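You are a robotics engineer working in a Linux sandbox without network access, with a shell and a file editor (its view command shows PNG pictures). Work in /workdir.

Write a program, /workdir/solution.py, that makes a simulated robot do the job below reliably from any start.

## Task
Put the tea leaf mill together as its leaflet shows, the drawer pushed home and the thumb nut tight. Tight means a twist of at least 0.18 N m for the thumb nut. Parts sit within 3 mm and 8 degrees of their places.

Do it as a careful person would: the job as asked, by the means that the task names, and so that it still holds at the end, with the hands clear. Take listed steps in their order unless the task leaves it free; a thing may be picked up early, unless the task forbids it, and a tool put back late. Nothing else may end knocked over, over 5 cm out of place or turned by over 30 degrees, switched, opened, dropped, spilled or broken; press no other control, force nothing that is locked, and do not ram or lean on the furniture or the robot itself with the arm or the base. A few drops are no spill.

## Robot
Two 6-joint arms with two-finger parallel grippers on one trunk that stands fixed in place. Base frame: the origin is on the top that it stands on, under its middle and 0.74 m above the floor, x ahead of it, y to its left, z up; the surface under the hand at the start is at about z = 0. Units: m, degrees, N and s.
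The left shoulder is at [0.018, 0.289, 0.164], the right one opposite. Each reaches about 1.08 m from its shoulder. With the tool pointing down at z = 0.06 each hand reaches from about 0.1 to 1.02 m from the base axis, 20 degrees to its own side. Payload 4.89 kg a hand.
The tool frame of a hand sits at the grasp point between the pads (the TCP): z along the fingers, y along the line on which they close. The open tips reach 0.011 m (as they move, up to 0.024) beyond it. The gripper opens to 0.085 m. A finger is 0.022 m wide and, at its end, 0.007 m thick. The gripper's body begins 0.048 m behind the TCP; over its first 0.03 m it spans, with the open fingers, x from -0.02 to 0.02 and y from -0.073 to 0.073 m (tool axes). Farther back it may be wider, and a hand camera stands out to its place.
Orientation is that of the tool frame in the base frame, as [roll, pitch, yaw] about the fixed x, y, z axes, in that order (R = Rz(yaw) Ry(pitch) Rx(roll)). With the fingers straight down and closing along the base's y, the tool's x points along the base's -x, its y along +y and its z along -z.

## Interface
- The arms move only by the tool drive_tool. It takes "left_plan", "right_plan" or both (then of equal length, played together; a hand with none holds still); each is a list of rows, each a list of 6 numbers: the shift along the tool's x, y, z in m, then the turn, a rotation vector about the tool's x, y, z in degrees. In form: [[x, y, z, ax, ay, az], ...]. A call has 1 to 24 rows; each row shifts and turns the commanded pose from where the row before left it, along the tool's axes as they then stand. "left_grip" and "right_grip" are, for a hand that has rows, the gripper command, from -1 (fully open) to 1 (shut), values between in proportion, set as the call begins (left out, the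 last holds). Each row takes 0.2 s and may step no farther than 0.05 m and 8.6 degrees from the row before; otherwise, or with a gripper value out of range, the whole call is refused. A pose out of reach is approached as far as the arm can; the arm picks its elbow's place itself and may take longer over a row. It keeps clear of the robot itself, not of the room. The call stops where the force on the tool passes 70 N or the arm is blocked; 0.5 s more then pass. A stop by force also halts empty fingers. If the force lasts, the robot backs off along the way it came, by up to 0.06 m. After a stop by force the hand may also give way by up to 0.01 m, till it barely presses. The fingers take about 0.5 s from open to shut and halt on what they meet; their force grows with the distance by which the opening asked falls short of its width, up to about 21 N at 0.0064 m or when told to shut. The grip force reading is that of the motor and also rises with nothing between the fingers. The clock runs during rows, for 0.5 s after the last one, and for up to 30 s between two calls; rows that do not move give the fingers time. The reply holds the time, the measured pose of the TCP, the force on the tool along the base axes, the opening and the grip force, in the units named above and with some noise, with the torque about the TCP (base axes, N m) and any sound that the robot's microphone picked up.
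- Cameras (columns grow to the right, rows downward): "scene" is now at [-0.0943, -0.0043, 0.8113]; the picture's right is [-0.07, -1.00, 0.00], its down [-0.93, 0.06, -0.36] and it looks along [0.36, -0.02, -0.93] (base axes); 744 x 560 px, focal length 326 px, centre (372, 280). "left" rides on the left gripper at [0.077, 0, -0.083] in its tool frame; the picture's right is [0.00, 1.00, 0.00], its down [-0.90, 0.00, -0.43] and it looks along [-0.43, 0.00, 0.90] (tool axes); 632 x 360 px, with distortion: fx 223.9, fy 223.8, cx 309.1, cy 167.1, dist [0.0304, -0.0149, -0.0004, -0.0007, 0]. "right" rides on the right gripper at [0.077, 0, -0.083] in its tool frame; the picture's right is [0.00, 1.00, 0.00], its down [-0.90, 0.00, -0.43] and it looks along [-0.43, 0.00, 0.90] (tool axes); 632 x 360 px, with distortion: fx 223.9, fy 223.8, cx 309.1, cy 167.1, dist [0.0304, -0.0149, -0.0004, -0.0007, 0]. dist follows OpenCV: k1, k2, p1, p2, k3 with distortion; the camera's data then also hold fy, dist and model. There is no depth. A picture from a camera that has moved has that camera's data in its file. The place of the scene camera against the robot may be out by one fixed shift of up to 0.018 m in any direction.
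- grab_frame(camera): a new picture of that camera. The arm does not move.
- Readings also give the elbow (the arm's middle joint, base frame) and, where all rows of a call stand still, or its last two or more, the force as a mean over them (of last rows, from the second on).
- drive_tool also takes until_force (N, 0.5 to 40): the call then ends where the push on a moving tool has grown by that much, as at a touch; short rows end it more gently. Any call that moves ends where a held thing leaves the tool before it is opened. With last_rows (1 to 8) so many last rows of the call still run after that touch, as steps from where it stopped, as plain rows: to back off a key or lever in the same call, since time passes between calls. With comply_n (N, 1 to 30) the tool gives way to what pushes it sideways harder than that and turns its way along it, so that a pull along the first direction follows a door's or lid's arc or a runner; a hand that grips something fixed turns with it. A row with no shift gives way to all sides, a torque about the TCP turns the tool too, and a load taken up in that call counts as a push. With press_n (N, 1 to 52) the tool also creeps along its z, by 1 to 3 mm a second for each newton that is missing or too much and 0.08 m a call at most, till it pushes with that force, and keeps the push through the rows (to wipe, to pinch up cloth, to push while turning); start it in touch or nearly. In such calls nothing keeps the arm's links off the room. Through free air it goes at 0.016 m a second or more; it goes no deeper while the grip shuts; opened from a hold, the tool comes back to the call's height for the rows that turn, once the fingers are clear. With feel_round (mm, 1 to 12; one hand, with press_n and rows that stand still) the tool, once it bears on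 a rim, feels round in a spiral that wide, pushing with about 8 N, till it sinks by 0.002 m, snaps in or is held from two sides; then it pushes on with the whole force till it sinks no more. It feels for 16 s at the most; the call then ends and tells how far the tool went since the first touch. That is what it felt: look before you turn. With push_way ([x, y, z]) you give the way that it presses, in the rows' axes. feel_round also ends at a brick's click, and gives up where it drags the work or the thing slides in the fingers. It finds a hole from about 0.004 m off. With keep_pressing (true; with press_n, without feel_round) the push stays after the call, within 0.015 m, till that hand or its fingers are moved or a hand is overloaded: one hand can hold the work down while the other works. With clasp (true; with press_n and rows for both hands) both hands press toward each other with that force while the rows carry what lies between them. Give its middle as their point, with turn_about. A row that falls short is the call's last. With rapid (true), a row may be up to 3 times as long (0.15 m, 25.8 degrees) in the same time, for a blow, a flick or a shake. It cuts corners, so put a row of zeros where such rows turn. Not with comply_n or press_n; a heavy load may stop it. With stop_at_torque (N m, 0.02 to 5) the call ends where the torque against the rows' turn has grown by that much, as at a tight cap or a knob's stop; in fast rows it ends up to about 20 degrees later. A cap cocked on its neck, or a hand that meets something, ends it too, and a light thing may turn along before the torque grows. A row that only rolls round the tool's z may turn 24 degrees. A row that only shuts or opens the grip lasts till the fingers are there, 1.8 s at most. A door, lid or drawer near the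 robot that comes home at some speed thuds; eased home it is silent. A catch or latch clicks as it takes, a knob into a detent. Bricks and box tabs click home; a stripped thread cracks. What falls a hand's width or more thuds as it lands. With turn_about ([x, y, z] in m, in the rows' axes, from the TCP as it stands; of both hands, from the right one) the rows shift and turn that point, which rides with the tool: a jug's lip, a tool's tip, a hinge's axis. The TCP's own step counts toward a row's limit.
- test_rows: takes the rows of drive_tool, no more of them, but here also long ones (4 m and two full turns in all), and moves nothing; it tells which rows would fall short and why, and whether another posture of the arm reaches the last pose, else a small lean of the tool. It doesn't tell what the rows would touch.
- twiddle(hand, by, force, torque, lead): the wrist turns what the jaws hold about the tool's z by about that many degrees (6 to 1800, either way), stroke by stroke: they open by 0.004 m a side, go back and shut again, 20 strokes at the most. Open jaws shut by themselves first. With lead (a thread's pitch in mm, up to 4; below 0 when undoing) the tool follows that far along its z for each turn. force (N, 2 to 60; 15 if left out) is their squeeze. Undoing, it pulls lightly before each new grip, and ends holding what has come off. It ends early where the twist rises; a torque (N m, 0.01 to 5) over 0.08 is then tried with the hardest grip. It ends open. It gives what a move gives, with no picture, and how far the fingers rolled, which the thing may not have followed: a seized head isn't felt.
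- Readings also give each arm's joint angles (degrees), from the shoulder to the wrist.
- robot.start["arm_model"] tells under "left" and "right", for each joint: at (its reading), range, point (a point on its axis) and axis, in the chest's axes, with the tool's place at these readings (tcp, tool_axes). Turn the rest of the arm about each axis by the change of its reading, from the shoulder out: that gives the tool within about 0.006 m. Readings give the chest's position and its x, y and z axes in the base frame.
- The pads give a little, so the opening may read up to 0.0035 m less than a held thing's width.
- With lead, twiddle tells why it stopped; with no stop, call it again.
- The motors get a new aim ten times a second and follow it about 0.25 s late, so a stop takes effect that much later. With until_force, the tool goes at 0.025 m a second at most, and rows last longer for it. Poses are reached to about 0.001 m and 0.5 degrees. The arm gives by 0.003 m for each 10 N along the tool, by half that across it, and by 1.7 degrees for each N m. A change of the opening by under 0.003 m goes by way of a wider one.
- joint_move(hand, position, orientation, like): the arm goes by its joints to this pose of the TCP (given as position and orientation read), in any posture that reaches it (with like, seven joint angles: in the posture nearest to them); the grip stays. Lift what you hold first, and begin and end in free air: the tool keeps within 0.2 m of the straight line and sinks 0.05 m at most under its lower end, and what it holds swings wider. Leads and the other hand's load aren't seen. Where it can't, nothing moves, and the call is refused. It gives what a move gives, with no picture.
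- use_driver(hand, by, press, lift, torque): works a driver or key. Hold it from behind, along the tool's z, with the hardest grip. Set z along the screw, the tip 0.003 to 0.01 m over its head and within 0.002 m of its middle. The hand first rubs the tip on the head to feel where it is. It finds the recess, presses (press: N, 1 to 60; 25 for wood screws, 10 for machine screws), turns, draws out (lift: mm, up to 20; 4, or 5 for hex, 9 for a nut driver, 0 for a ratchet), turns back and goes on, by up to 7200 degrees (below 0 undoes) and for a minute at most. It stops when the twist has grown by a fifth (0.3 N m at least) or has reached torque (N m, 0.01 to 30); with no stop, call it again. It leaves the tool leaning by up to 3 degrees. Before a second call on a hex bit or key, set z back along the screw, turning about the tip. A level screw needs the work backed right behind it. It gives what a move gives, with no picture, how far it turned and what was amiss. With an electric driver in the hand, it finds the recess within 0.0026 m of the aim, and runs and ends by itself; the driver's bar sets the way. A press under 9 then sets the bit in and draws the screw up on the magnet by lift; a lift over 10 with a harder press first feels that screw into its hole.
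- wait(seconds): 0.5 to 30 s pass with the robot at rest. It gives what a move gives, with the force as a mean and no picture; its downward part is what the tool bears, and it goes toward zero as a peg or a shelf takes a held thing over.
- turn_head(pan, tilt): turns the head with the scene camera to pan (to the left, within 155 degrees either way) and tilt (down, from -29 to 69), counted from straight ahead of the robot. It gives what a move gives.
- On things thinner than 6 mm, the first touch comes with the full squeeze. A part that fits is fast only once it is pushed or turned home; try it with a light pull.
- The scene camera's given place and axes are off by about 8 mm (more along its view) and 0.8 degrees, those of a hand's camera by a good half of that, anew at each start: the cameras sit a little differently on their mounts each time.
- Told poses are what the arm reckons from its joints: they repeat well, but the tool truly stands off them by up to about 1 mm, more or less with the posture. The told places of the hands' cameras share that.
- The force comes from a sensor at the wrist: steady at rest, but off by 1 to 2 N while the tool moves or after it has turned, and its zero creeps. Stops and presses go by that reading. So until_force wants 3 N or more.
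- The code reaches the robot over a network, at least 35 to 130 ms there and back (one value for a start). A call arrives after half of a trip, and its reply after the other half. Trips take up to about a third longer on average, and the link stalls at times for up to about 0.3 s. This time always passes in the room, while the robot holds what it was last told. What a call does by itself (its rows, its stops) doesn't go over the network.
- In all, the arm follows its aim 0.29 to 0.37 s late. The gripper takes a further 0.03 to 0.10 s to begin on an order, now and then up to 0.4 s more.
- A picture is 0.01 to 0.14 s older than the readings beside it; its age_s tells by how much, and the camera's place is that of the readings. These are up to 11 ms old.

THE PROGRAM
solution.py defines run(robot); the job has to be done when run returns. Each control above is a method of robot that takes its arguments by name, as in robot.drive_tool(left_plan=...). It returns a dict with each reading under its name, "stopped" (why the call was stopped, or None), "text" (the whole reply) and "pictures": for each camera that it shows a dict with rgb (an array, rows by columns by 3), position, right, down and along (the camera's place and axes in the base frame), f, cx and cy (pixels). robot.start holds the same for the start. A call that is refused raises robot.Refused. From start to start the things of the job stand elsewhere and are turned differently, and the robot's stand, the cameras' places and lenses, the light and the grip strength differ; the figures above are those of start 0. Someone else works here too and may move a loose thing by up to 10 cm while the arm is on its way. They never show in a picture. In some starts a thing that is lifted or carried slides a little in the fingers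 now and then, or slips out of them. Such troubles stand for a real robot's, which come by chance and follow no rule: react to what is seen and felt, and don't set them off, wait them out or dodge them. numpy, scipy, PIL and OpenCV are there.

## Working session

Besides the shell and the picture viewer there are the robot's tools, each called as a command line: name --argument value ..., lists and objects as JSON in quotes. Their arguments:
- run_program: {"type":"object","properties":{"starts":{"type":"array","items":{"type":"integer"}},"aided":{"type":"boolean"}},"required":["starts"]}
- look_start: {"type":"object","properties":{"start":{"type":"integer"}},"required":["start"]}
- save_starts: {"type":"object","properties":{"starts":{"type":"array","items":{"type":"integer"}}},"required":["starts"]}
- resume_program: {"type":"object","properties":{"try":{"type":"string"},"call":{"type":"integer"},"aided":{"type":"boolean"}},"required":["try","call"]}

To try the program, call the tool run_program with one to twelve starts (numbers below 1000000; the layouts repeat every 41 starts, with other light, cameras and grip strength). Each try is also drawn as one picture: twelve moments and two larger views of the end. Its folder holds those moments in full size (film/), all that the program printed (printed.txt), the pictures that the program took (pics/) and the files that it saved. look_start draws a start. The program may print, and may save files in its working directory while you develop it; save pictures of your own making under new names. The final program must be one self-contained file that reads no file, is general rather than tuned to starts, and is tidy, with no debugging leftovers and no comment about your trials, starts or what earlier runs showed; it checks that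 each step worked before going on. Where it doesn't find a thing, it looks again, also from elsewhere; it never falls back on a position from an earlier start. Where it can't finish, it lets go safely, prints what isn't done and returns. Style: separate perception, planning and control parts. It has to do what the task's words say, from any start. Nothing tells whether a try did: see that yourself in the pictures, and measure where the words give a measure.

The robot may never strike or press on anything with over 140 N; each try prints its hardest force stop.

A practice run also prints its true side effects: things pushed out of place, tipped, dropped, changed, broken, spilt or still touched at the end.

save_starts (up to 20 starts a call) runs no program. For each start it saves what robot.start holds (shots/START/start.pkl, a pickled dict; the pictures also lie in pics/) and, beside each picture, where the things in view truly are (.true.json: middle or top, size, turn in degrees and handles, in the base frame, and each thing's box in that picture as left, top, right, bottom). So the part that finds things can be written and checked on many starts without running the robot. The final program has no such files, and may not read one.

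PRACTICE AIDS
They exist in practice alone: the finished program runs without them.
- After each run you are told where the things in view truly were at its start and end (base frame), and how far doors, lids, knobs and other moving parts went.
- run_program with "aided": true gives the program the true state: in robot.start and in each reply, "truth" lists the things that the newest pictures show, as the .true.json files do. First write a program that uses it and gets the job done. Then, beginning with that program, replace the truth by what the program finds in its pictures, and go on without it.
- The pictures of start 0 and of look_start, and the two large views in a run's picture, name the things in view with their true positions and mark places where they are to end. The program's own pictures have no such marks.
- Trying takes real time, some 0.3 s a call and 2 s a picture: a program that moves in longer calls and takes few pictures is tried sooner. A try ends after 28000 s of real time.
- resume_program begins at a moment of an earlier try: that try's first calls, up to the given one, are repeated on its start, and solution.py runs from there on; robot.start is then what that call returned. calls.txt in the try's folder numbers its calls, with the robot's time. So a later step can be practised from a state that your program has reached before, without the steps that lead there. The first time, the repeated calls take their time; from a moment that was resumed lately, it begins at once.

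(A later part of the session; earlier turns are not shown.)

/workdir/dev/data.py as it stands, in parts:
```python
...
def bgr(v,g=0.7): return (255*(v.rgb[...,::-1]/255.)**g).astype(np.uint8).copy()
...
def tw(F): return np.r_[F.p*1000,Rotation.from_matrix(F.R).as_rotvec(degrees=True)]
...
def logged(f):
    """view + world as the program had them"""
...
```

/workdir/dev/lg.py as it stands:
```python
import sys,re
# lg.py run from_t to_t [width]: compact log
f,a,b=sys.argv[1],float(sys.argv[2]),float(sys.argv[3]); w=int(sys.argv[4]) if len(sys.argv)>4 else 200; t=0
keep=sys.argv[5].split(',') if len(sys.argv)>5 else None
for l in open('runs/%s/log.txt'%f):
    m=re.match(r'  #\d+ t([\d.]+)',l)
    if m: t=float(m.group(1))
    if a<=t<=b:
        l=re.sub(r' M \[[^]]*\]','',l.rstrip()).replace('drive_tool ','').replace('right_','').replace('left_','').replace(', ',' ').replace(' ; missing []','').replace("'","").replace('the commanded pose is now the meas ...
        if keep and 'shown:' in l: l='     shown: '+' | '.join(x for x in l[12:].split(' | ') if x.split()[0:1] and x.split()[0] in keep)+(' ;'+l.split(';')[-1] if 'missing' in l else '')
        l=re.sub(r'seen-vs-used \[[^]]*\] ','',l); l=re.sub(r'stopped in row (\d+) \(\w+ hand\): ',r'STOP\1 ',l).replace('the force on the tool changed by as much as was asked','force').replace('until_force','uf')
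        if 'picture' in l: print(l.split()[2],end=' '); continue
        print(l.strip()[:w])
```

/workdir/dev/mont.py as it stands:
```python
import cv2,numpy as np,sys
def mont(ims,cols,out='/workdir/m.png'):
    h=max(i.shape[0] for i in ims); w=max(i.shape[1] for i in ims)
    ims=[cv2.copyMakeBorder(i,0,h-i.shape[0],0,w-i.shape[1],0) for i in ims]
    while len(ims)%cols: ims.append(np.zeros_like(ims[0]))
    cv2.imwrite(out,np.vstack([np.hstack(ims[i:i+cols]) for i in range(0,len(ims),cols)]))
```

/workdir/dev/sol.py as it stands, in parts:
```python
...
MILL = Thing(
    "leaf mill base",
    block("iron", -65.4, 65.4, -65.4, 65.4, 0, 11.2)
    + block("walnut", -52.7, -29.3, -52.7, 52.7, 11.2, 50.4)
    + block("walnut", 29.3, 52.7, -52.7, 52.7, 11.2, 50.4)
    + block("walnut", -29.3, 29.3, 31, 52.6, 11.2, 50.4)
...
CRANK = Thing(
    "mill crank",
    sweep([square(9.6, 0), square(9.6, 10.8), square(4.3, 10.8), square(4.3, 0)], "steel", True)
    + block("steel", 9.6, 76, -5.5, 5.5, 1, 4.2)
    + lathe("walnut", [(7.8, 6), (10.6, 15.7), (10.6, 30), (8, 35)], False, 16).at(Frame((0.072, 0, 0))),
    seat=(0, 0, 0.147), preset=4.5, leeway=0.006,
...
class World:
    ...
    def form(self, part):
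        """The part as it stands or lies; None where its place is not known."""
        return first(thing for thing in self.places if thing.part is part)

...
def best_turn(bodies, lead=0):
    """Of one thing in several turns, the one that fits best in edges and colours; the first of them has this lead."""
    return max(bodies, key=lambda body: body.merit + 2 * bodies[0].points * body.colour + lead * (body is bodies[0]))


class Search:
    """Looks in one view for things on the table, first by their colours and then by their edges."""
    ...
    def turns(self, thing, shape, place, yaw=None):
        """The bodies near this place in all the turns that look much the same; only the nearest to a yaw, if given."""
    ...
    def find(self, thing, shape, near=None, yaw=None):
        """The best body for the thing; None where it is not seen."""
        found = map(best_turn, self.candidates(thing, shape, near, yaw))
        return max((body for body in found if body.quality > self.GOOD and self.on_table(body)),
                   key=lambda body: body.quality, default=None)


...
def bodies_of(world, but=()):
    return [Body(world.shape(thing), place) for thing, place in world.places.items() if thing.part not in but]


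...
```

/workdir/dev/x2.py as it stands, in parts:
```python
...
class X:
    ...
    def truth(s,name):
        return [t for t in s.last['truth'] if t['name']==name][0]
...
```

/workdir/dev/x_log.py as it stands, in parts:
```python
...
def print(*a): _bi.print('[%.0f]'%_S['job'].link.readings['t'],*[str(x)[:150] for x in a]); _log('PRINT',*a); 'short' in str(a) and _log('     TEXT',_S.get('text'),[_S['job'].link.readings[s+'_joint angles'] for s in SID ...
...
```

```bash
cd /workdir && python3 dev/lg.py 040_start60 270 420 220 'crank,crank(X90),crank(X-90),crank(Y-162)' | tail -110
```

```text
#149 t271.6 r 12 rows {uf: 5.0} [233.0 -256.5 47.3 45.0 0.4] F [0.0 -0.7 -0.1] o 0.082
#150 t273.1 r 3 rows {grip: 1.0} [233.0 -256.6 47.6 45.0 0.4] F [-0.1 -1.0 -0.3] o 0.0577
v035 load: FIRST s0.98 slip [0.0 0.0 0.0] true-used [-0.9 -0.3 -0.0] tilt 0/0
shown:
#153 t276.9 r 11 rows  [233.4 -259.2 224.5 45.0 0.0] F [0.0 -0.8 -1.8] o 0.0577
>> put_on right [364.0 33.0 129.0 45.0 -0.0] score 0.015 hopper
#155 t279.5 r 8 rows  [305.1 -105.1 255.9 44.5 0.1] F [0.1 -1.1 -1.2] o 0.0577
#157 t281.9 r 8 rows  [364.1 32.4 247.4 44.5 -0.2] F [-0.9 -1.3 -0.6] o 0.0577
v036 load:  s0.89 slip [0.0 0.0 0.0] true-used [-0.9 -0.0 0.2] tilt 1/0
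shown:
#159 t284.8 r 7 rows {uf: 5.0} [363.3 34.1 224.8 45.5 0.1] F [0.0 0.2 0.1] o 0.0577
v037 load:  s0.92 slip [0.0 0.0 0.0] true-used [-0.0 -1.0 -0.2] tilt 0/0
shown:
#161 t290.4 r 21 rows {uf: 12 comply_n: 1.5} [363.5 33.4 128.3 45.0 -0.8] F [0.0 -0.5 2.1] o 0.0571
#162 t291.7 r 2 rows {grip: -0.74} [363.4 33.3 127.6 45.0 -0.8] F [0.2 0.1 -0.6] o 0.0745
#164 t293.9 r 7 rows  [363.1 33.0 246.9 45.0 -0.8] F [0.0 0.7 -1.0] o 0.0745
>> check copper hopper
>> seating copper hopper
#166 t295.9 r 5 rows  [325.4 17.9 244.2 21.6 16.0] F [0.3 0.0 -0.4] o 0.0745
v038 shown:
seat: copper hopper out 0.2 true [-0.4 -0.9 0.0 0.0 0.0 173.0] tilt 0
>> take right [182.0 -344.0 38.0 15.0 -50.0] score 0.015 lid
#169 t304.5 r 11 rows  [234.0 -330.2 224.9 15.2 -49.8] F [-0.6 1.2 -2.2] o 0.0745
#170 t305.8 r 2 rows {grip: -0.11} [234.0 -330.1 224.8 15.2 -49.8] F [-0.5 0.9 -2.1] o 0.0476
v039 shown: crank c0.83 s0.93 v1.0 e[0.0 1.9] y-0.2
#172 t311.7 r 24 rows {uf: 5.0} [235.4 -329.7 106.9 15.2 -50.3] F [-0.3 -0.2 0.0] o 0.0476
#173 t314.4 r 10 rows {uf: 5.0} [220.4 -334.5 69.9 14.6 -49.8] F [-0.2 0.5 0.7] o 0.0476
v040 shown:
#175 t318.4 r 12 rows {uf: 5.0} [183.3 -344.3 37.6 15.1 -49.9] F [1.0 -0.4 -0.4] o 0.0476
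#176 t319.9 r 3 rows {grip: 1.0} [183.3 -344.2 37.6 15.1 -49.9] F [0.8 -0.5 -0.2] o 0.0227
v041 load: FIRST s0.79 slip [0.0 0.0 0.0] true-used [-1.4 0.0 -0.4] tilt 0/0
shown:
#179 t323.7 r 13 rows  [234.2 -330.0 224.7 15.1 -50.3] F [0.2 0.0 -1.4] o 0.0227
>> park right lid
#181 t326.5 r 8 rows  [243.8 -171.4 250.2 15.0 -50.0] F [0.1 -1.0 -1.1] o 0.0227
#183 t327.9 r 3 rows  [244.4 -171.6 225.0 15.1 -49.7] F [0.3 -0.4 -0.9] o 0.0227
v042 load:  s0.82 slip [0.0 0.0 0.0] true-used [-1.6 0.3 0.3] tilt 0/0
shown: crank c0.97 s0.85 v0.9 e[-0.4 -1.0] y-0.8
#185 t333.8 r 24 rows {uf: 4} [243.9 -171.5 105.6 15.0 -49.9] F [0.3 0.2 0.5] o 0.0227
#186 t337.8 r 15 rows {uf: 4} [244.1 -171.2 37.5 15.0 -50.0] F [-0.3 -0.3 -0.5] o 0.0227 STOP15 force; the commanded pose now lies on the rows line as far along as the tool got {STOP15 "force; the commanded pose now lies
#187 t339.1 r 2 rows {grip: 0.08} [244.1 -171.2 37.4 15.1 -50.0] F [-0.1 -0.1 -1.1] o 0.0395
#189 t341.7 r 9 rows  [244.5 -170.8 225.5 15.0 -50.3] F [-0.3 -0.4 -1.4] o 0.0395
v043 shown: crank c0.93 s0.88 v0.7 e[-0.9 -1.4] y-1.8
>> take right [230.0 -175.0 38.0 15.0 0.0] score 0.015 lid
#192 t344.7 r 8 rows  [230.7 -175.4 225.0 15.1 0.1] F [0.6 -0.4 -0.4] o 0.0395
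#193 t346.0 r 2 rows {grip: -0.11} [230.6 -175.5 225.0 15.1 0.1] F [1.0 -1.0 -0.9] o 0.0476
v044 shown: crank c0.92 s0.93 v1.0 e[-0.9 -0.6] y-0.5
#195 t352.4 r 24 rows {uf: 5.0} [228.6 -175.9 107.6 15.1 0.1] F [-0.3 1.1 0.5] o 0.0476
#196 t354.3 r 6 rows {uf: 5.0} [228.4 -175.7 87.4 15.1 -0.2] F [0.2 -1.4 0.1] o 0.0476
v045 shown: crank c0.81 s0.88 v1.0 e[-0.5 0.3] y-0.5
#198 t357.7 r 11 rows {uf: 5.0} [229.4 -176.1 38.6 14.7 0.2] F [0.3 0.3 0.0] o 0.0476
#199 t359.2 r 3 rows {grip: 1.0} [229.4 -176.1 38.6 14.7 0.3] F [0.3 0.6 0.1] o 0.0232
v046 load: FIRST s0.86 slip [0.0 0.0 0.0] true-used [-0.5 0.2 -0.4] tilt 0/0
shown: crank c0.61 s0.79 v0.8 e[0.0 0.3] y-0.4
#202 t363.6 r 11 rows  [229.9 -175.3 224.4 15.2 -0.2] F [0.1 0.9 -0.9] o 0.0232
>> put_on right [363.0 33.0 164.0 15.0 -0.0] score 0.015 lid
#204 t366.8 r 11 rows  [364.1 32.4 239.2 14.7 -0.1] F [-0.1 0.4 -1.3] o 0.0232
v047 load:  s0.80 slip [0.0 0.0 0.0] true-used [-0.0 0.6 -0.0] tilt 0/0
shown:
#206 t369.5 r 7 rows {uf: 5.0} [363.2 33.1 216.8 15.2 0.2] F [-0.2 0.5 0.5] o 0.0232
v048 load:  s0.85 slip [0.0 0.0 0.0] true-used [-0.2 -0.2 -0.6] tilt 0/0
shown:
#208 t373.7 r 13 rows {uf: 12 comply_n: 1.5} [363.7 32.8 163.8 15.2 -0.1] F [0.2 -0.3 3.8] o 0.0232
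#209 t375.0 r 2 rows {grip: 0.08} [363.5 32.7 162.4 15.2 -0.1] F [0.7 -0.1 -0.3] o 0.0389
#211 t376.8 r 5 rows  [363.1 32.7 238.4 15.2 0.0] F [0.4 -0.8 -1.1] o 0.0389
>> check hopper lid
>> seating hopper lid
#213 t378.7 r 4 rows  [325.1 17.1 273.6 21.6 15.9] F [0.1 -0.6 -0.2] o 0.0389
v049 shown:
seat: hopper lid out 0.2 true [0.0 0.0 0.0 0.0 0.0 -22.0] tilt 0
>> take right [166.0 -107.0 26.0 153.0 0.0] score 0.014 crank
#216 t385.0 r 18 rows  [165.2 -107.7 225.0 152.7 -0.2] F [2.5 0.6 1.3] o 0.0389
#217 t386.3 r 2 rows {grip: -0.04} [165.2 -107.7 224.9 152.7 -0.2] F [2.4 0.5 1.0] o 0.044
v050 shown: crank c0.95 s0.95 v1.0 e[0.5 -1.2] y-0.2
#219 t393.4 r 24 rows {uf: 5.0} [165.6 -107.4 104.6 152.7 -0.2] F [-0.6 -0.8 -0.2] o 0.044
#220 t395.7 r 8 rows {uf: 5.0} [166.0 -108.7 76.0 152.7 0.4] F [1.3 0.2 0.8] o 0.044
v051 shown: crank c0.79 s0.88 v0.9 e[-0.3 -1.0] y-0.5
#222 t399.1 r 11 rows {uf: 5.0} [166.2 -108.7 26.5 152.7 -0.1] F [-0.3 0.6 -0.3] o 0.044
#223 t400.6 r 3 rows {grip: 1.0} [166.2 -108.7 26.5 152.7 -0.1] F [-0.6 0.6 0.0] o 0.0199
v052 load: FIRST s0.93 slip [0.0 0.0 0.0] true-used [0.0 0.5 0.6] tilt 0/0
shown:
#226 t404.2 r 12 rows  [164.5 -106.8 224.8 152.7 -0.1] F [-0.9 0.0 -0.7] o 0.0  {heard: thud}
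PRINT Setback: the mill crank has slipped out of the fingers
#227 t405.5 r 2 rows {grip: 0.15} [164.5 -106.8 224.7 152.7 -0.1] F [-1.0 0.0 -0.7] o 0.0361
>> seek mill crank
#229 t410.7 r 21 rows  [119.8 -106.4 256.7 -0.1 0.9] F [-3.1 0.2 -2.2] o 0.0361
v053 shown: crank(X90) c0.67 s0.95 v1.0 e[-0.7 1.2 -0.4] TRUE tilt 90 yaw 107 z11 y107
>> inspect mill crank
#232 t416.6 r 9 rows  [243.1 -108.5 225.2 59.8 13.9] F [-1.8 0.5 -1.1] o 0.0361
v054 shown: crank(X90) c0.78 s0.84 v1.0 e[-0.9 -0.0 -0.4] TRUE tilt 90 yaw 107 z11 y108
```

```bash
cd /workdir && python3 dev/lg.py 040_start60 410 520 220 'crank,crank(X90),crank(X-90),crank(Y-162)' | head -60; cat > dev/t_x.py <<'E'
from data import *
ims=[]
for n in (53,54,55,56,57,58,59,60):
    v,W=logged('runs/040_start60/v%03d.pkl'%n)
    im=bgr(v); cv2.putText(im,str(n),(5,20),0,0.7,(0,255,255),2); ims.append(im)
cv2.imwrite('m.png',np.vstack([np.hstack(ims[i:i+2]) for i in range(0,8,2)]))
E
rm -f m.png; OMP_NUM_THREADS=1 python3 dev/t_x.py
```

```text
#229 t410.7 r 21 rows  [119.8 -106.4 256.7 -0.1 0.9] F [-3.1 0.2 -2.2] o 0.0361
v053 shown: crank(X90) c0.67 s0.95 v1.0 e[-0.7 1.2 -0.4] TRUE tilt 90 yaw 107 z11 y107
>> inspect mill crank
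#232 t416.6 r 9 rows  [243.1 -108.5 225.2 59.8 13.9] F [-1.8 0.5 -1.1] o 0.0361
v054 shown: crank(X90) c0.78 s0.84 v1.0 e[-0.9 -0.0 -0.4] TRUE tilt 90 yaw 107 z11 y108
#234 t422.4 r 22 rows {uf: 5.0} [243.8 -107.5 123.9 59.3 13.8] F [0.8 -0.4 0.2] o 0.0361
v055 shown: crank(X90) c0.51 s0.77 v1.0 e[-0.6 0.1 -0.4] TRUE tilt 90 yaw 107 z11 y108
#237 t427.1 r 6 rows  [243.5 -108.3 224.8 59.7 13.9] F [0.4 0.0 -1.0] o 0.0361
#239 t430.5 r 12 rows  [277.5 -120.1 224.9 139.6 26.0] F [1.4 -0.6 1.4] o 0.0361
v056 shown: crank(X90) c0.71 s0.77 v1.0 e[-0.9 1.1 -0.4] TRUE tilt 90 yaw 107 z11 y107
#241 t437.1 r 23 rows {uf: 5.0} [276.6 -118.9 117.6 139.6 26.0] F [-0.1 0.6 0.2] o 0.0361
v057 shown: crank(X-90) c0.63 s0.75 v0.7 e[-22.8 69.7 -0.4] TRUE tilt 90 yaw 107 z11 y-73
#244 t446.2 r 6 rows  [278.3 -120.7 224.6 139.5 25.8] F [0.2 0.3 -0.4] o 0.0361
PRINT Setback: the mill crank has moved
>> inspect mill crank
#246 t449.3 r 10 rows  [195.1 9.4 225.7 72.9 26.0] F [-0.6 0.5 -1.3] o 0.0361
v058 shown: crank(X90) c0.96 s0.79 v0.4 e[-4.5 -0.1 -0.4] TRUE tilt 90 yaw 107 z11 y100
#248 t459.1 r 23 rows {uf: 5.0} [194.9 8.3 118.0 72.4 26.1] F [-0.2 -0.5 0.3] o 0.0361
v059 shown: crank(X90) c0.51 s0.82 v0.6 e[0.0 -0.1 -0.4] TRUE tilt 90 yaw 107 z11 y107
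#251 t465.4 r 6 rows  [195.5 8.3 225.0 72.4 26.0] F [-0.9 0.3 -0.1] o 0.0361
PRINT Setback: the mill crank has moved
>> inspect mill crank
#253 t467.5 r 5 rows  [243.2 -109.3 224.7 59.1 14.0] F [-0.7 1.0 0.2] o 0.0361
v060 shown: crank(X90) c0.77 s0.83 v1.0 e[-0.8 -0.1 -0.4] TRUE tilt 90 yaw 107 z11 y108
#255 t473.2 r 22 rows {uf: 5.0} [244.1 -108.2 123.2 59.7 13.9] F [-0.4 -1.3 1.1] o 0.0361
v061 shown: crank(X90) c0.49 s0.75 v1.0 e[-0.8 -0.0 -0.4] TRUE tilt 90 yaw 107 z11 y108
#258 t477.9 r 6 rows  [243.6 -109.2 225.3 59.7 13.9] F [-0.2 -0.9 -0.3] o 0.0361
#260 t481.4 r 12 rows  [277.3 -120.5 225.1 138.9 26.2] F [1.1 -0.9 0.8] o 0.0361
v062 shown: crank(X90) c0.73 s0.82 v1.0 e[-1.1 1.1 -0.4] TRUE tilt 90 yaw 107 z11 y108
#262 t487.6 r 23 rows {uf: 5.0} [277.0 -119.8 117.7 139.5 25.8] F [0.4 0.1 0.3] o 0.0361
v063 shown: crank(X-90) c0.66 s0.75 v0.7 e[-22.2 69.6 -0.4] TRUE tilt 90 yaw 107 z11 y-73
#265 t495.7 r 6 rows  [277.4 -120.6 225.0 139.4 25.8] F [0.0 -0.1 -0.4] o 0.0361
PRINT Setback: the mill crank has moved
>> inspect mill crank
#267 t498.8 r 10 rows  [195.6 8.5 224.6 72.4 25.8] F [-0.7 -0.4 -0.3] o 0.0361
v064 shown: crank(X90) c0.94 s0.75 v0.5 e[-5.1 0.1 -0.4] TRUE tilt 90 yaw 107 z11 y100
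#269 t508.1 r 23 rows {uf: 5.0} [195.8 9.1 117.9 72.4 26.2] F [0.0 0.4 0.2] o 0.0361
v065 shown: crank(X90) c0.54 s0.82 v0.6 e[-0.7 -0.3 -0.4] TRUE tilt 90 yaw 107 z11 y107
#272 t512.6 r 6 rows  [195.9 9.1 225.3 72.5 26.1] F [0.3 0.4 -0.8] o 0.0361
PRINT Setback: the mill crank has moved
>> inspect mill crank
#274 t514.6 r 5 rows  [243.4 -109.1 225.3 59.7 13.8] F [-0.7 0.4 -0.1] o 0.0361
v066 shown: crank(X90) c0.79 s0.82 v1.0 e[-0.9 0.1 -0.4] TRUE tilt 90 yaw 107 z11 y108
```

View /workdir/m.png

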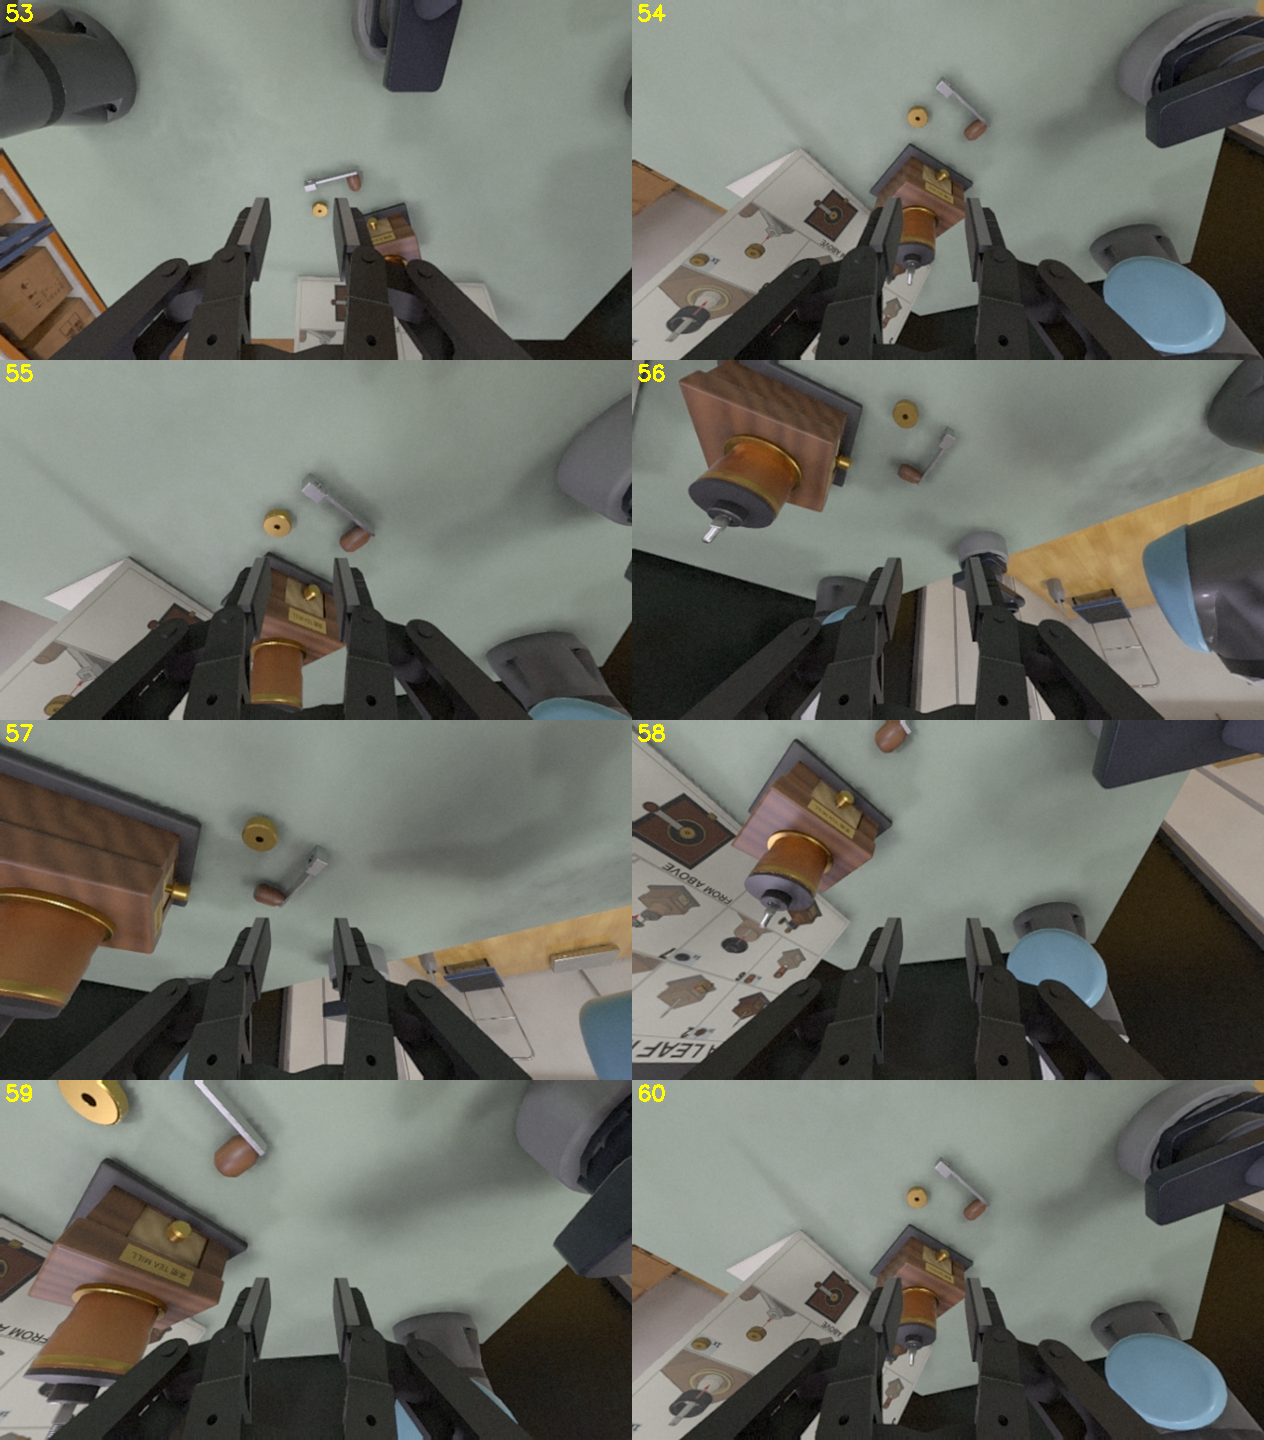

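```bash
cd /workdir && cat > dev/t_x.py <<'E'
from data import *
for n in (55,56,57,63):
    v,W=logged('runs/040_start60/v%03d.pkl'%n)
    part=CRANK; s=Search(v,W.table,bodies_of(W,but=[part])); f=W.form(part); b=W.places[f]
    body=best_turn(s.turns(f,f.shape,b,b.yaw),10)
    print(n,'believed c%.2f s%.2f v%.2f pts %d q%.2f merit %.0f'%(body.colour,body.support,body.share,body.points,body.quality,body.merit))
    for g in part.forms:
        o=s.find(g,g.shape,b)
        if o: print('    ',getattr(g,'angle',0),'c%.2f s%.2f v%.2f pts %d q%.2f merit %.0f'%(o.colour,o.support,o.share,o.points,o.quality,o.merit))
E
OMP_NUM_THREADS=1 python3 dev/t_x.py
for a in "040_start47 125 150 drawer,base" "040_start77 295 325 crank,crank(X90),crank(X-90),crank(Y-162)" "040_start62 505 545 crank,crank(X90),crank(X-90),crank(Y-162)" "040_start63 425 460 hopper,hopper(X90),hopper(X180)" "040_start58 120 142 cone"; do set -- $a; echo "=== $1"; python3 dev/lg.py $1 $2 $3 200 "$4"; done
```

```text
55 believed c0.51 s0.77 v1.00 pts 172 q0.30 merit 92
     90 c0.51 s0.77 v1.00 pts 172 q0.31 merit 94
56 believed c0.71 s0.77 v1.00 pts 127 q0.42 merit 69
     90 c0.69 s0.82 v1.00 pts 127 q0.46 merit 81
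57 believed c0.39 s0.80 v1.00 pts 152 q0.25 merit 90
     -90 c0.63 s0.75 v0.67 pts 63 q0.35 merit 31
63 believed c0.38 s0.77 v1.00 pts 150 q0.22 merit 80
     -90 c0.66 s0.75 v0.68 pts 63 q0.37 merit 31
=== 040_start47
#72 t125.1 r 9 rows  [412.9 -132.7 307.6 -10.6 0.0] F [0.3 1.2 0.2] o 0.0563
#74 t128.8 r 15 rows  [679.9 -287.3 449.3 -0.1 -0.3] F [0.5 0.8 0.3] o 0.0563
#76 t131.6 l 10 rows  [680.1 286.6 450.7 0.0 0.2] F [-0.6 0.1 0.2] o 0.0853
#78 t137.1 r 24 rows  [367.2 161.9 234.6 63.7 -39.9] F [2.2 -0.5 -1.3] o 0.0563
#80 t138.3 r 2 rows  [355.0 179.4 226.1 66.4 -42.7] F [2.9 -1.3 1.9] o 0.0563
v015 load:  s0.24 slip [0.0 0.0 0.0] true-used [-4.0 -8.5 -16.8] tilt 18/1
shown:
#82 t141.5 r 24 rows {uf: 5.0} [353.2 181.4 209.2 66.4 -42.0] F [0.0 0.4 -0.4] o 0.0563 STOP7 force; the commanded pose now lies on the rows line as far along as the tool got {STOP7 "force; the comman
PRINT Setback: the part met something on its way to the mill
#83 t143.2 r 5 rows {uf: 12} [353.2 181.7 224.8 66.4 -41.5] F [0.0 0.4 -0.7] o 0.0563
>> slide_in right [337.0 141.0 39.0 66.0 -42.0] score 0.015 drawer
#85 t144.2 r 1 rows  [354.4 179.5 224.7 66.4 -42.0] F [-0.5 0.5 -0.5] o 0.0563
v016 load:  s0.32 slip [0.0 0.0 0.0] true-used [-5.4 -13.8 -6.1] tilt 5/0
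shown:
#87 t147.3 r 24 rows {uf: 5.0} [353.8 179.7 205.4 66.4 -42.0] F [-0.2 -0.5 -0.4] o 0.0563 STOP7 force; the commanded pose now lies on the rows line as far along as the tool got {STOP7 "force; the comm
PRINT Setback: the part met something on its way to the mill
#88 t149.0 r 5 rows {uf: 12} [354.0 180.0 225.2 66.4 -42.0] F [0.3 0.3 -0.8] o 0.0563
>> park right drawer
=== 040_start77
#176 t299.2 r 24 rows {uf: 5.0} [267.8 -255.1 106.8 135.4 0.1] F [0.3 0.0 0.3] o 0.0456
#177 t301.1 r 6 rows {uf: 5.0} [267.6 -254.4 88.4 136.0 -0.3] F [-0.1 -0.2 -0.3] o 0.0456
v042 shown: crank c0.84 s0.87 v1.0 e[-0.4 0.4] y0.4
#179 t304.8 r 12 rows {uf: 5.0} [267.1 -253.8 37.8 136.0 0.1] F [0.3 0.2 0.0] o 0.0456
#180 t306.3 r 3 rows {grip: 1.0} [267.1 -253.7 37.8 136.0 0.2] F [0.2 0.2 0.4] o 0.0219
v043 load: FIRST s0.84 slip [0.0 0.0 0.0] true-used [0.2 -0.8 0.6] tilt 0/0
shown:
#183 t309.6 r 11 rows  [267.4 -255.2 224.6 135.0 0.1] F [-0.1 -0.1 -0.9] o 0.0219
>> park right crank
#185 t311.5 r 5 rows  [308.6 -175.4 225.0 135.9 -0.4] F [0.0 -0.2 -0.7] o 0.0219
v044 load:  s0.77 slip [0.0 0.0 0.0] true-used [0.6 0.0 0.2] tilt 0/0
shown:
#187 t317.9 r 24 rows {uf: 4} [308.5 -175.1 106.8 135.9 0.1] F [-0.3 -0.4 0.1] o 0.0 STOP24 the held thing left the tool;  {heard: thud STOP24 the held thing left the tool; }
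PRINT Setback: the mill crank did not get to the table
#188 t319.2 r 2 rows {grip: 0.13} [308.5 -175.1 106.8 135.9 0.1] F [-0.2 -0.1 0.1] o 0.0367
#189 t324.7 r 24 rows {uf: 12} [308.5 -175.0 221.8 135.9 0.1] F [-0.2 0.3 -0.3] o 0.0367
=== 040_start62
#273 t508.6 r 7 rows {uf: 5.0} [210.4 -166.9 216.0 -0.1 0.0] F [-0.2 0.3 -0.3] o 0.0224
v061 load:  s0.77 slip [0.0 0.0 0.0] true-used [-0.3 -0.1 -0.3] tilt 1/0
shown:
#275 t513.1 r 13 rows {uf: 12 comply_n: 1.5} [210.6 -166.6 163.2 -0.1 -0.0] F [-0.2 -0.2 4.6] o 0.022
#276 t514.9 r 2 rows {grip: 0.08} [210.6 -166.5 163.1 -0.1 -0.0] F [0.5 -0.1 0.3] o 0.0393
#278 t516.8 r 5 rows  [210.1 -166.6 236.6 -0.1 -0.0] F [0.1 0.2 -0.8] o 0.0393
>> check hopper lid
>> seating hopper lid
#280 t518.6 r 4 rows  [169.1 -164.7 274.7 -2.5 15.7] F [0.8 -1.3 -1.1] o 0.0393
v062 shown: crank c0.79 s0.93 v0.5 e[-0.6 0.2] y-0.3
seat: hopper lid out 0.2 true [0.9 1.1 0.0 0.0 0.0 116.0] tilt 0
>> take right [449.0 -99.0 26.0 126.0 0.0] score 0.014 crank
#283 t524.8 r 18 rows  [449.5 -99.5 225.3 126.3 0.2] F [1.7 0.4 -2.8] o 0.0393
#284 t526.2 r 2 rows {grip: -0.04} [449.4 -99.6 225.3 126.3 0.2] F [0.8 0.8 -2.7] o 0.0445
v063 shown: crank c0.95 s0.91 v1.0 e[0.1 0.2] y0.1
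#286 t534.7 r 24 rows {uf: 5.0} [449.7 -99.4 106.0 126.3 -0.1] F [0.9 0.4 0.3] o 0.0445
#287 t537.0 r 8 rows {uf: 5.0} [449.6 -100.3 76.0 125.8 -0.1] F [0.1 0.1 0.5] o 0.0445
v064 shown: crank c0.54 s0.88 v0.6 e[0.2 0.4] y-1.8
#289 t539.9 r 2 rows {uf: 12} [449.6 -100.3 79.9 125.8 -0.1] F [0.0 -0.5 -0.4] o 0.0445
PRINT Setback: the mill crank has moved
=== 040_start63
#224 t430.8 r 23 rows {uf: 12 comply_n: 1.5} [229.3 -25.1 108.5 -0.5 -31.9] F [3.5 0.3 9.7] o 0.0479
#225 t432.9 r 2 rows {grip: -0.5} [229.3 -25.1 108.5 -0.4 -32.0] F [-0.4 -0.2 -0.5] o 0.0639
#227 t435.4 r 8 rows  [227.5 -26.2 227.3 -0.4 -31.9] F [-0.7 -1.2 0.0] o 0.0639
>> check burr ring
>> seating burr ring
#229 t440.7 r 22 rows  [263.0 -39.4 222.5 159.9 16.3] F [0.2 -5.1 3.7] o 0.0639
v051 shown: hopper c0.91 s0.74 v1.0 e[-0.5 0.9]
seat: burr ring out 0.5 true [-0.3 0.9 0.0 0.0 0.0 -66.0] tilt 0
>> take right [294.0 142.0 47.0 165.0 0.0] score 0.015 hopper
#232 t444.9 r 6 rows  [295.3 141.7 224.3 164.9 -0.1] F [0.7 -3.7 3.0] o 0.0639
#233 t446.2 r 2 rows {grip: -0.93} [294.8 142.5 224.5 164.9 -0.1] F [0.5 -3.4 2.4] o 0.0819
v052 shown: hopper c0.82 s0.71 v1.0 e[-0.2 1.0]
#235 t452.8 r 24 rows {uf: 5.0} [295.1 142.8 109.1 164.9 0.2] F [0.0 0.0 0.4] o 0.0819
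#236 t454.3 r 4 rows {uf: 5.0} [294.6 141.6 96.8 164.9 0.2] F [-0.1 0.1 -0.2] o 0.0819
v053 shown: hopper c0.76 s0.87 v1.0 e[0.0 0.5]
PRINT Setback: the copper hopper has moved
=== 040_start58
#66 t123.1 r 9 rows  [355.5 182.0 226.0 165.1 -31.9] F [-2.3 -4.2 0.1] o 0.0852
#67 t124.5 r 2 rows {grip: -0.32} [355.4 182.0 226.0 165.1 -32.2] F [-2.3 -4.1 -0.3] o 0.0564
v017 shown: cone c0.36 s0.95 v1.0 e[0.6 0.7]
#69 t130.8 r 24 rows {uf: 5.0} [355.3 182.3 107.4 165.1 -32.2] F [0.1 0.8 0.1] o 0.0564
#70 t133.6 r 10 rows {uf: 5.0} [366.5 178.5 70.0 165.1 -31.7] F [-0.4 0.1 -0.2] o 0.0564
v018 shown:  ; missing [cone]
#72 t135.9 r 3 rows {uf: 12} [361.9 179.5 77.9 165.1 -31.7] F [0.4 0.0 -0.2] o 0.0564
PRINT Setback: the burr cone is not where it was
#73 t141.5 r 24 rows {uf: 12} [361.5 179.1 196.8 165.1 -31.7] F [-0.1 -0.1 -0.6] o 0.0564
```

```bash
cd /workdir && python3 dev/lg.py 040_start47 100 215 200 | head -70; cat > dev/t_x.py <<'E'
from data import *
ims=[]
for n in (14,15,16,17):
    v,W=logged('runs/040_start47/v%03d.pkl'%n)
    im=bgr(v); cv2.putText(im,str(n),(5,20),0,0.7,(0,255,255),2); ims.append(im)
    print(n,'mill believed',MILL in W.places and tw(W.places[MILL]).round(0),'true',tw(v.truth[MILL]).round(0),MILL in v.inview)
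cv2.imwrite('m.png',np.vstack([np.hstack(ims[i:i+2]) for i in range(0,4,2)]))
E
rm -f m.png; OMP_NUM_THREADS=1 python3 dev/t_x.py
```

```text
#57 t101.2 r 14 rows  [225.8 97.4 245.9 -4.0 0.2] F [1.0 -0.9 -1.8] o 0.0307
#59 t103.4 r 7 rows  [133.9 197.5 140.2 1.4 -42.1] F [0.1 -2.4 -2.4] o 0.0307
#60 t104.9 r 2 rows {grip: -0.88} [134.0 197.5 140.2 1.4 -42.2] F [0.1 -2.4 -2.4] o 0.0803
v012 shown: drawer c0.91 s0.90 v1.0 e[1.9 -0.6] y0.4 | ring c0.78 s0.91 v1.0 e[1.2 -0.7]
#62 t109.5 r 17 rows {uf: 5.0} [121.7 197.2 67.3 1.4 -41.8] F [0.1 0.5 0.4] o 0.0803
v013 shown: drawer c0.94 s0.92 v1.0 e[2.1 -0.5] y0.3 | ring c0.68 s0.83 v1.0 e[1.4 -0.9]
#64 t112.9 r 11 rows {uf: 5.0} [87.9 196.2 30.5 1.4 -41.8] F [0.2 -0.2 0.1] o 0.0803
#65 t114.6 r 3 rows {grip: 1.0} [88.3 196.2 30.6 1.4 -42.1] F [0.2 -0.1 0.2] o 0.0563
v014 load: FIRST s0.91 slip [0.0 0.0 0.0] true-used [-1.7 0.3 -0.0] tilt 0/0
shown: ring c0.63 s0.75 v0.9 e[1.3 -1.0]
#68 t117.5 r 8 rows  [133.3 198.8 139.5 1.8 -41.8] F [0.2 -0.3 -0.3] o 0.0563
>> slide_in right [337.0 141.0 39.0 66.0 -42.0] score 0.009 drawer
#70 t122.5 r 13 rows  [289.9 0.2 252.6 -7.9 -0.1] F [0.6 1.1 0.4] o 0.0563
#72 t125.1 r 9 rows  [412.9 -132.7 307.6 -10.6 0.0] F [0.3 1.2 0.2] o 0.0563
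#74 t128.8 r 15 rows  [679.9 -287.3 449.3 -0.1 -0.3] F [0.5 0.8 0.3] o 0.0563
#76 t131.6 l 10 rows  [680.1 286.6 450.7 0.0 0.2] F [-0.6 0.1 0.2] o 0.0853
#78 t137.1 r 24 rows  [367.2 161.9 234.6 63.7 -39.9] F [2.2 -0.5 -1.3] o 0.0563
#80 t138.3 r 2 rows  [355.0 179.4 226.1 66.4 -42.7] F [2.9 -1.3 1.9] o 0.0563
v015 load:  s0.24 slip [0.0 0.0 0.0] true-used [-4.0 -8.5 -16.8] tilt 18/1
shown: hopper c0.90 s0.78 v1.0 e[0.6 -0.1] | lid c0.48 s0.91 v0.4 e[-0.6 -0.7] | ring c0.61 s0.89 v1.0 e[-0.2 0.0] | crank c0.71 s0.78 v1.0 e[0.5 0.8] y0.7
#82 t141.5 r 24 rows {uf: 5.0} [353.2 181.4 209.2 66.4 -42.0] F [0.0 0.4 -0.4] o 0.0563 STOP7 force; the commanded pose now lies on the rows line as far along as the tool got {STOP7 "force; the comman
PRINT Setback: the part met something on its way to the mill
#83 t143.2 r 5 rows {uf: 12} [353.2 181.7 224.8 66.4 -41.5] F [0.0 0.4 -0.7] o 0.0563
>> slide_in right [337.0 141.0 39.0 66.0 -42.0] score 0.015 drawer
#85 t144.2 r 1 rows  [354.4 179.5 224.7 66.4 -42.0] F [-0.5 0.5 -0.5] o 0.0563
v016 load:  s0.32 slip [0.0 0.0 0.0] true-used [-5.4 -13.8 -6.1] tilt 5/0
shown: hopper c0.89 s0.78 v1.0 e[0.2 0.4] | lid c0.33 s1.00 v0.2 e[-1.4 0.5] | ring c0.57 s0.91 v1.0 e[-0.7 0.3] | crank c0.70 s0.87 v1.0 e[0.2 1.9] y0.5
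#87 t147.3 r 24 rows {uf: 5.0} [353.8 179.7 205.4 66.4 -42.0] F [-0.2 -0.5 -0.4] o 0.0563 STOP7 force; the commanded pose now lies on the rows line as far along as the tool got {STOP7 "force; the comm
PRINT Setback: the part met something on its way to the mill
#88 t149.0 r 5 rows {uf: 12} [354.0 180.0 225.2 66.4 -42.0] F [0.3 0.3 -0.8] o 0.0563
>> park right drawer
#90 t152.7 r 14 rows  [181.5 -68.8 224.5 1.3 -42.0] F [-1.1 -0.1 1.0] o 0.0563
v017 load:  s0.24 slip [0.0 0.0 0.0] true-used [-14.9 -0.7 -5.9] tilt 6/0
shown: lid c0.98 s0.86 v1.0 e[0.7 -0.9] | ring c0.90 s0.82 v1.0 e[1.1 -0.2] | cone c0.99 s0.92 v0.2 e[1.6 0.7] | nut c0.98 s0.98 v1.0 e[1.0 -0.9]
#92 t159.2 r 24 rows {uf: 4} [183.1 -69.6 104.4 1.4 -42.0] F [-0.6 0.1 -0.2] o 0.0563
#93 t162.7 r 16 rows {uf: 4} [183.4 -69.6 40.4 1.0 -41.7] F [0.7 0.1 1.2] o 0.0563 STOP15 force; the commanded pose now lies on the rows line as far along as the tool got {STOP15 "force; the commanded
#94 t164.0 r 2 rows {grip: -0.69} [183.4 -69.6 40.4 1.0 -41.7] F [-0.1 -0.5 -0.4] o 0.0716
#96 t166.6 r 9 rows  [182.4 -68.5 224.9 1.4 -42.0] F [0.1 -0.3 -0.9] o 0.0716
v018 shown: drawer c0.83 s0.81 v1.0 e[1.6 -0.5] y-0.3 | lid c0.98 s0.88 v0.8 e[1.0 -0.6] | ring c0.89 s0.80 v1.0 e[1.3 -0.2] | nut c0.98 s1.00 v1.0 e[1.4 -0.8]
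>> inspect powder drawer
#99 t172.5 r 13 rows  [134.6 -84.8 225.0 77.4 14.0] F [1.7 0.5 -0.6] o 0.0716
v019 shown: drawer c0.97 s0.88 v1.0 e[0.8 -0.6] y-0.3 | hopper c0.84 s0.92 v1.0 e[1.4 0.2] | ring c0.75 s0.70 v0.7 e[0.2 -0.1] | cone c0.97 s0.97 v1.0 e[1.6 2.5] ; missing [base]
#101 t178.3 r 22 rows {uf: 5.0} [134.5 -85.6 123.2 77.4 13.9] F [-0.1 0.0 -0.2] o 0.0716
v020 shown: drawer c0.98 s0.92 v1.0 e[0.7 -0.5] y-0.3 | hopper c0.81 s0.93 v1.0 e[1.3 0.1] ; missing [base]
#104 t180.8 r 6 rows  [133.3 -83.9 224.5 77.9 13.9] F [-0.1 0.1 -0.8] o 0.0716
#106 t184.1 r 12 rows  [169.5 -85.2 225.3 157.4 25.9] F [-1.2 -0.9 -1.1] o 0.0716
v021 shown: base c0.76 s0.95 v0.2 e[2.2 1.6] y-1.8 | drawer c0.93 s0.83 v1.0 e[0.8 -0.3] y-0.6 | lid c0.94 s0.89 v0.7 e[-0.2 -0.8] | ring c0.87 s0.79 v1.0 e[0.1 1.0] | cone c0.99 s0.87 v1.0 e[1.0 1.7]
#108 t190.3 r 23 rows {uf: 5.0} [168.9 -85.5 117.9 157.5 26.0] F [0.3 0.3 -0.3] o 0.0716
v022 shown: drawer c0.92 s0.89 v0.9 e[0.0 -0.4] y-0.4 | lid c0.83 s0.86 v1.0 e[-0.3 -1.3] | ring c0.89 s0.82 v0.5 e[-1.3 1.3]
#111 t192.9 r 6 rows  [168.8 -84.5 225.1 157.5 25.9] F [0.6 0.4 -0.2] o 0.0716
#113 t198.3 r 22 rows  [121.9 -69.6 225.8 -2.4 13.8] F [0.6 1.7 2.1] o 0.0716
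v023 shown: base c0.78 s0.78 v0.6 e[2.6 2.6] y-0.4 | drawer c0.78 s0.84 v1.0 e[0.0 -0.7] y-0.6 | hopper c0.88 s0.79 v1.0 e[0.6 -0.6] | lid c0.96 s0.91 v1.0 e[-1.1 -1.3] | ring c0.96 s0.80 v0.6 e[-0.2 -0.2]
#115 t204.1 r 22 rows {uf: 5.0} [121.5 -69.7 121.3 -2.2 14.3] F [-0.3 -0.3 0.6] o 0.0716
v024 shown: drawer c0.92 s0.91 v1.0 e[0.5 -0.7] y-0.5 | hopper c0.82 s0.71 v0.9 e[1.5 -0.2] | lid c0.89 s0.92 v1.0 e[-0.4 -1.1] | cone c0.99 s0.79 v1.0 e[-0.0 1.2] | nut c0.88 s0.95 v1.0 e[0.9 -2.0]
#118 t206.7 r 6 rows  [121.2 -70.3 224.7 -2.6 13.9] F [0.2 0.3 -0.1] o 0.0716
ATTITUDE (drawer [135.9 -70.9 0.0 0.0 0.0 91.6]) true [0.146 -0.07 0.017] tilt 0 yaw 92.0
>> calibrate left
14 mill believed [299.  54.   0.   0.   0. 156.] true [345. 125.   0.   0.   0. 156.] True
15 mill believed [299.  54.   0.   0.   0. 156.] true [345. 125.   0.   0.   0. 156.] True
16 mill believed [299.  54.   0.   0.   0. 156.] true [345. 125.   0.   0.   0. 156.] True
17 mill believed [299.  54.   0.   0.   0. 156.] true [345. 125.   0.   0.   0. 156.] True
```

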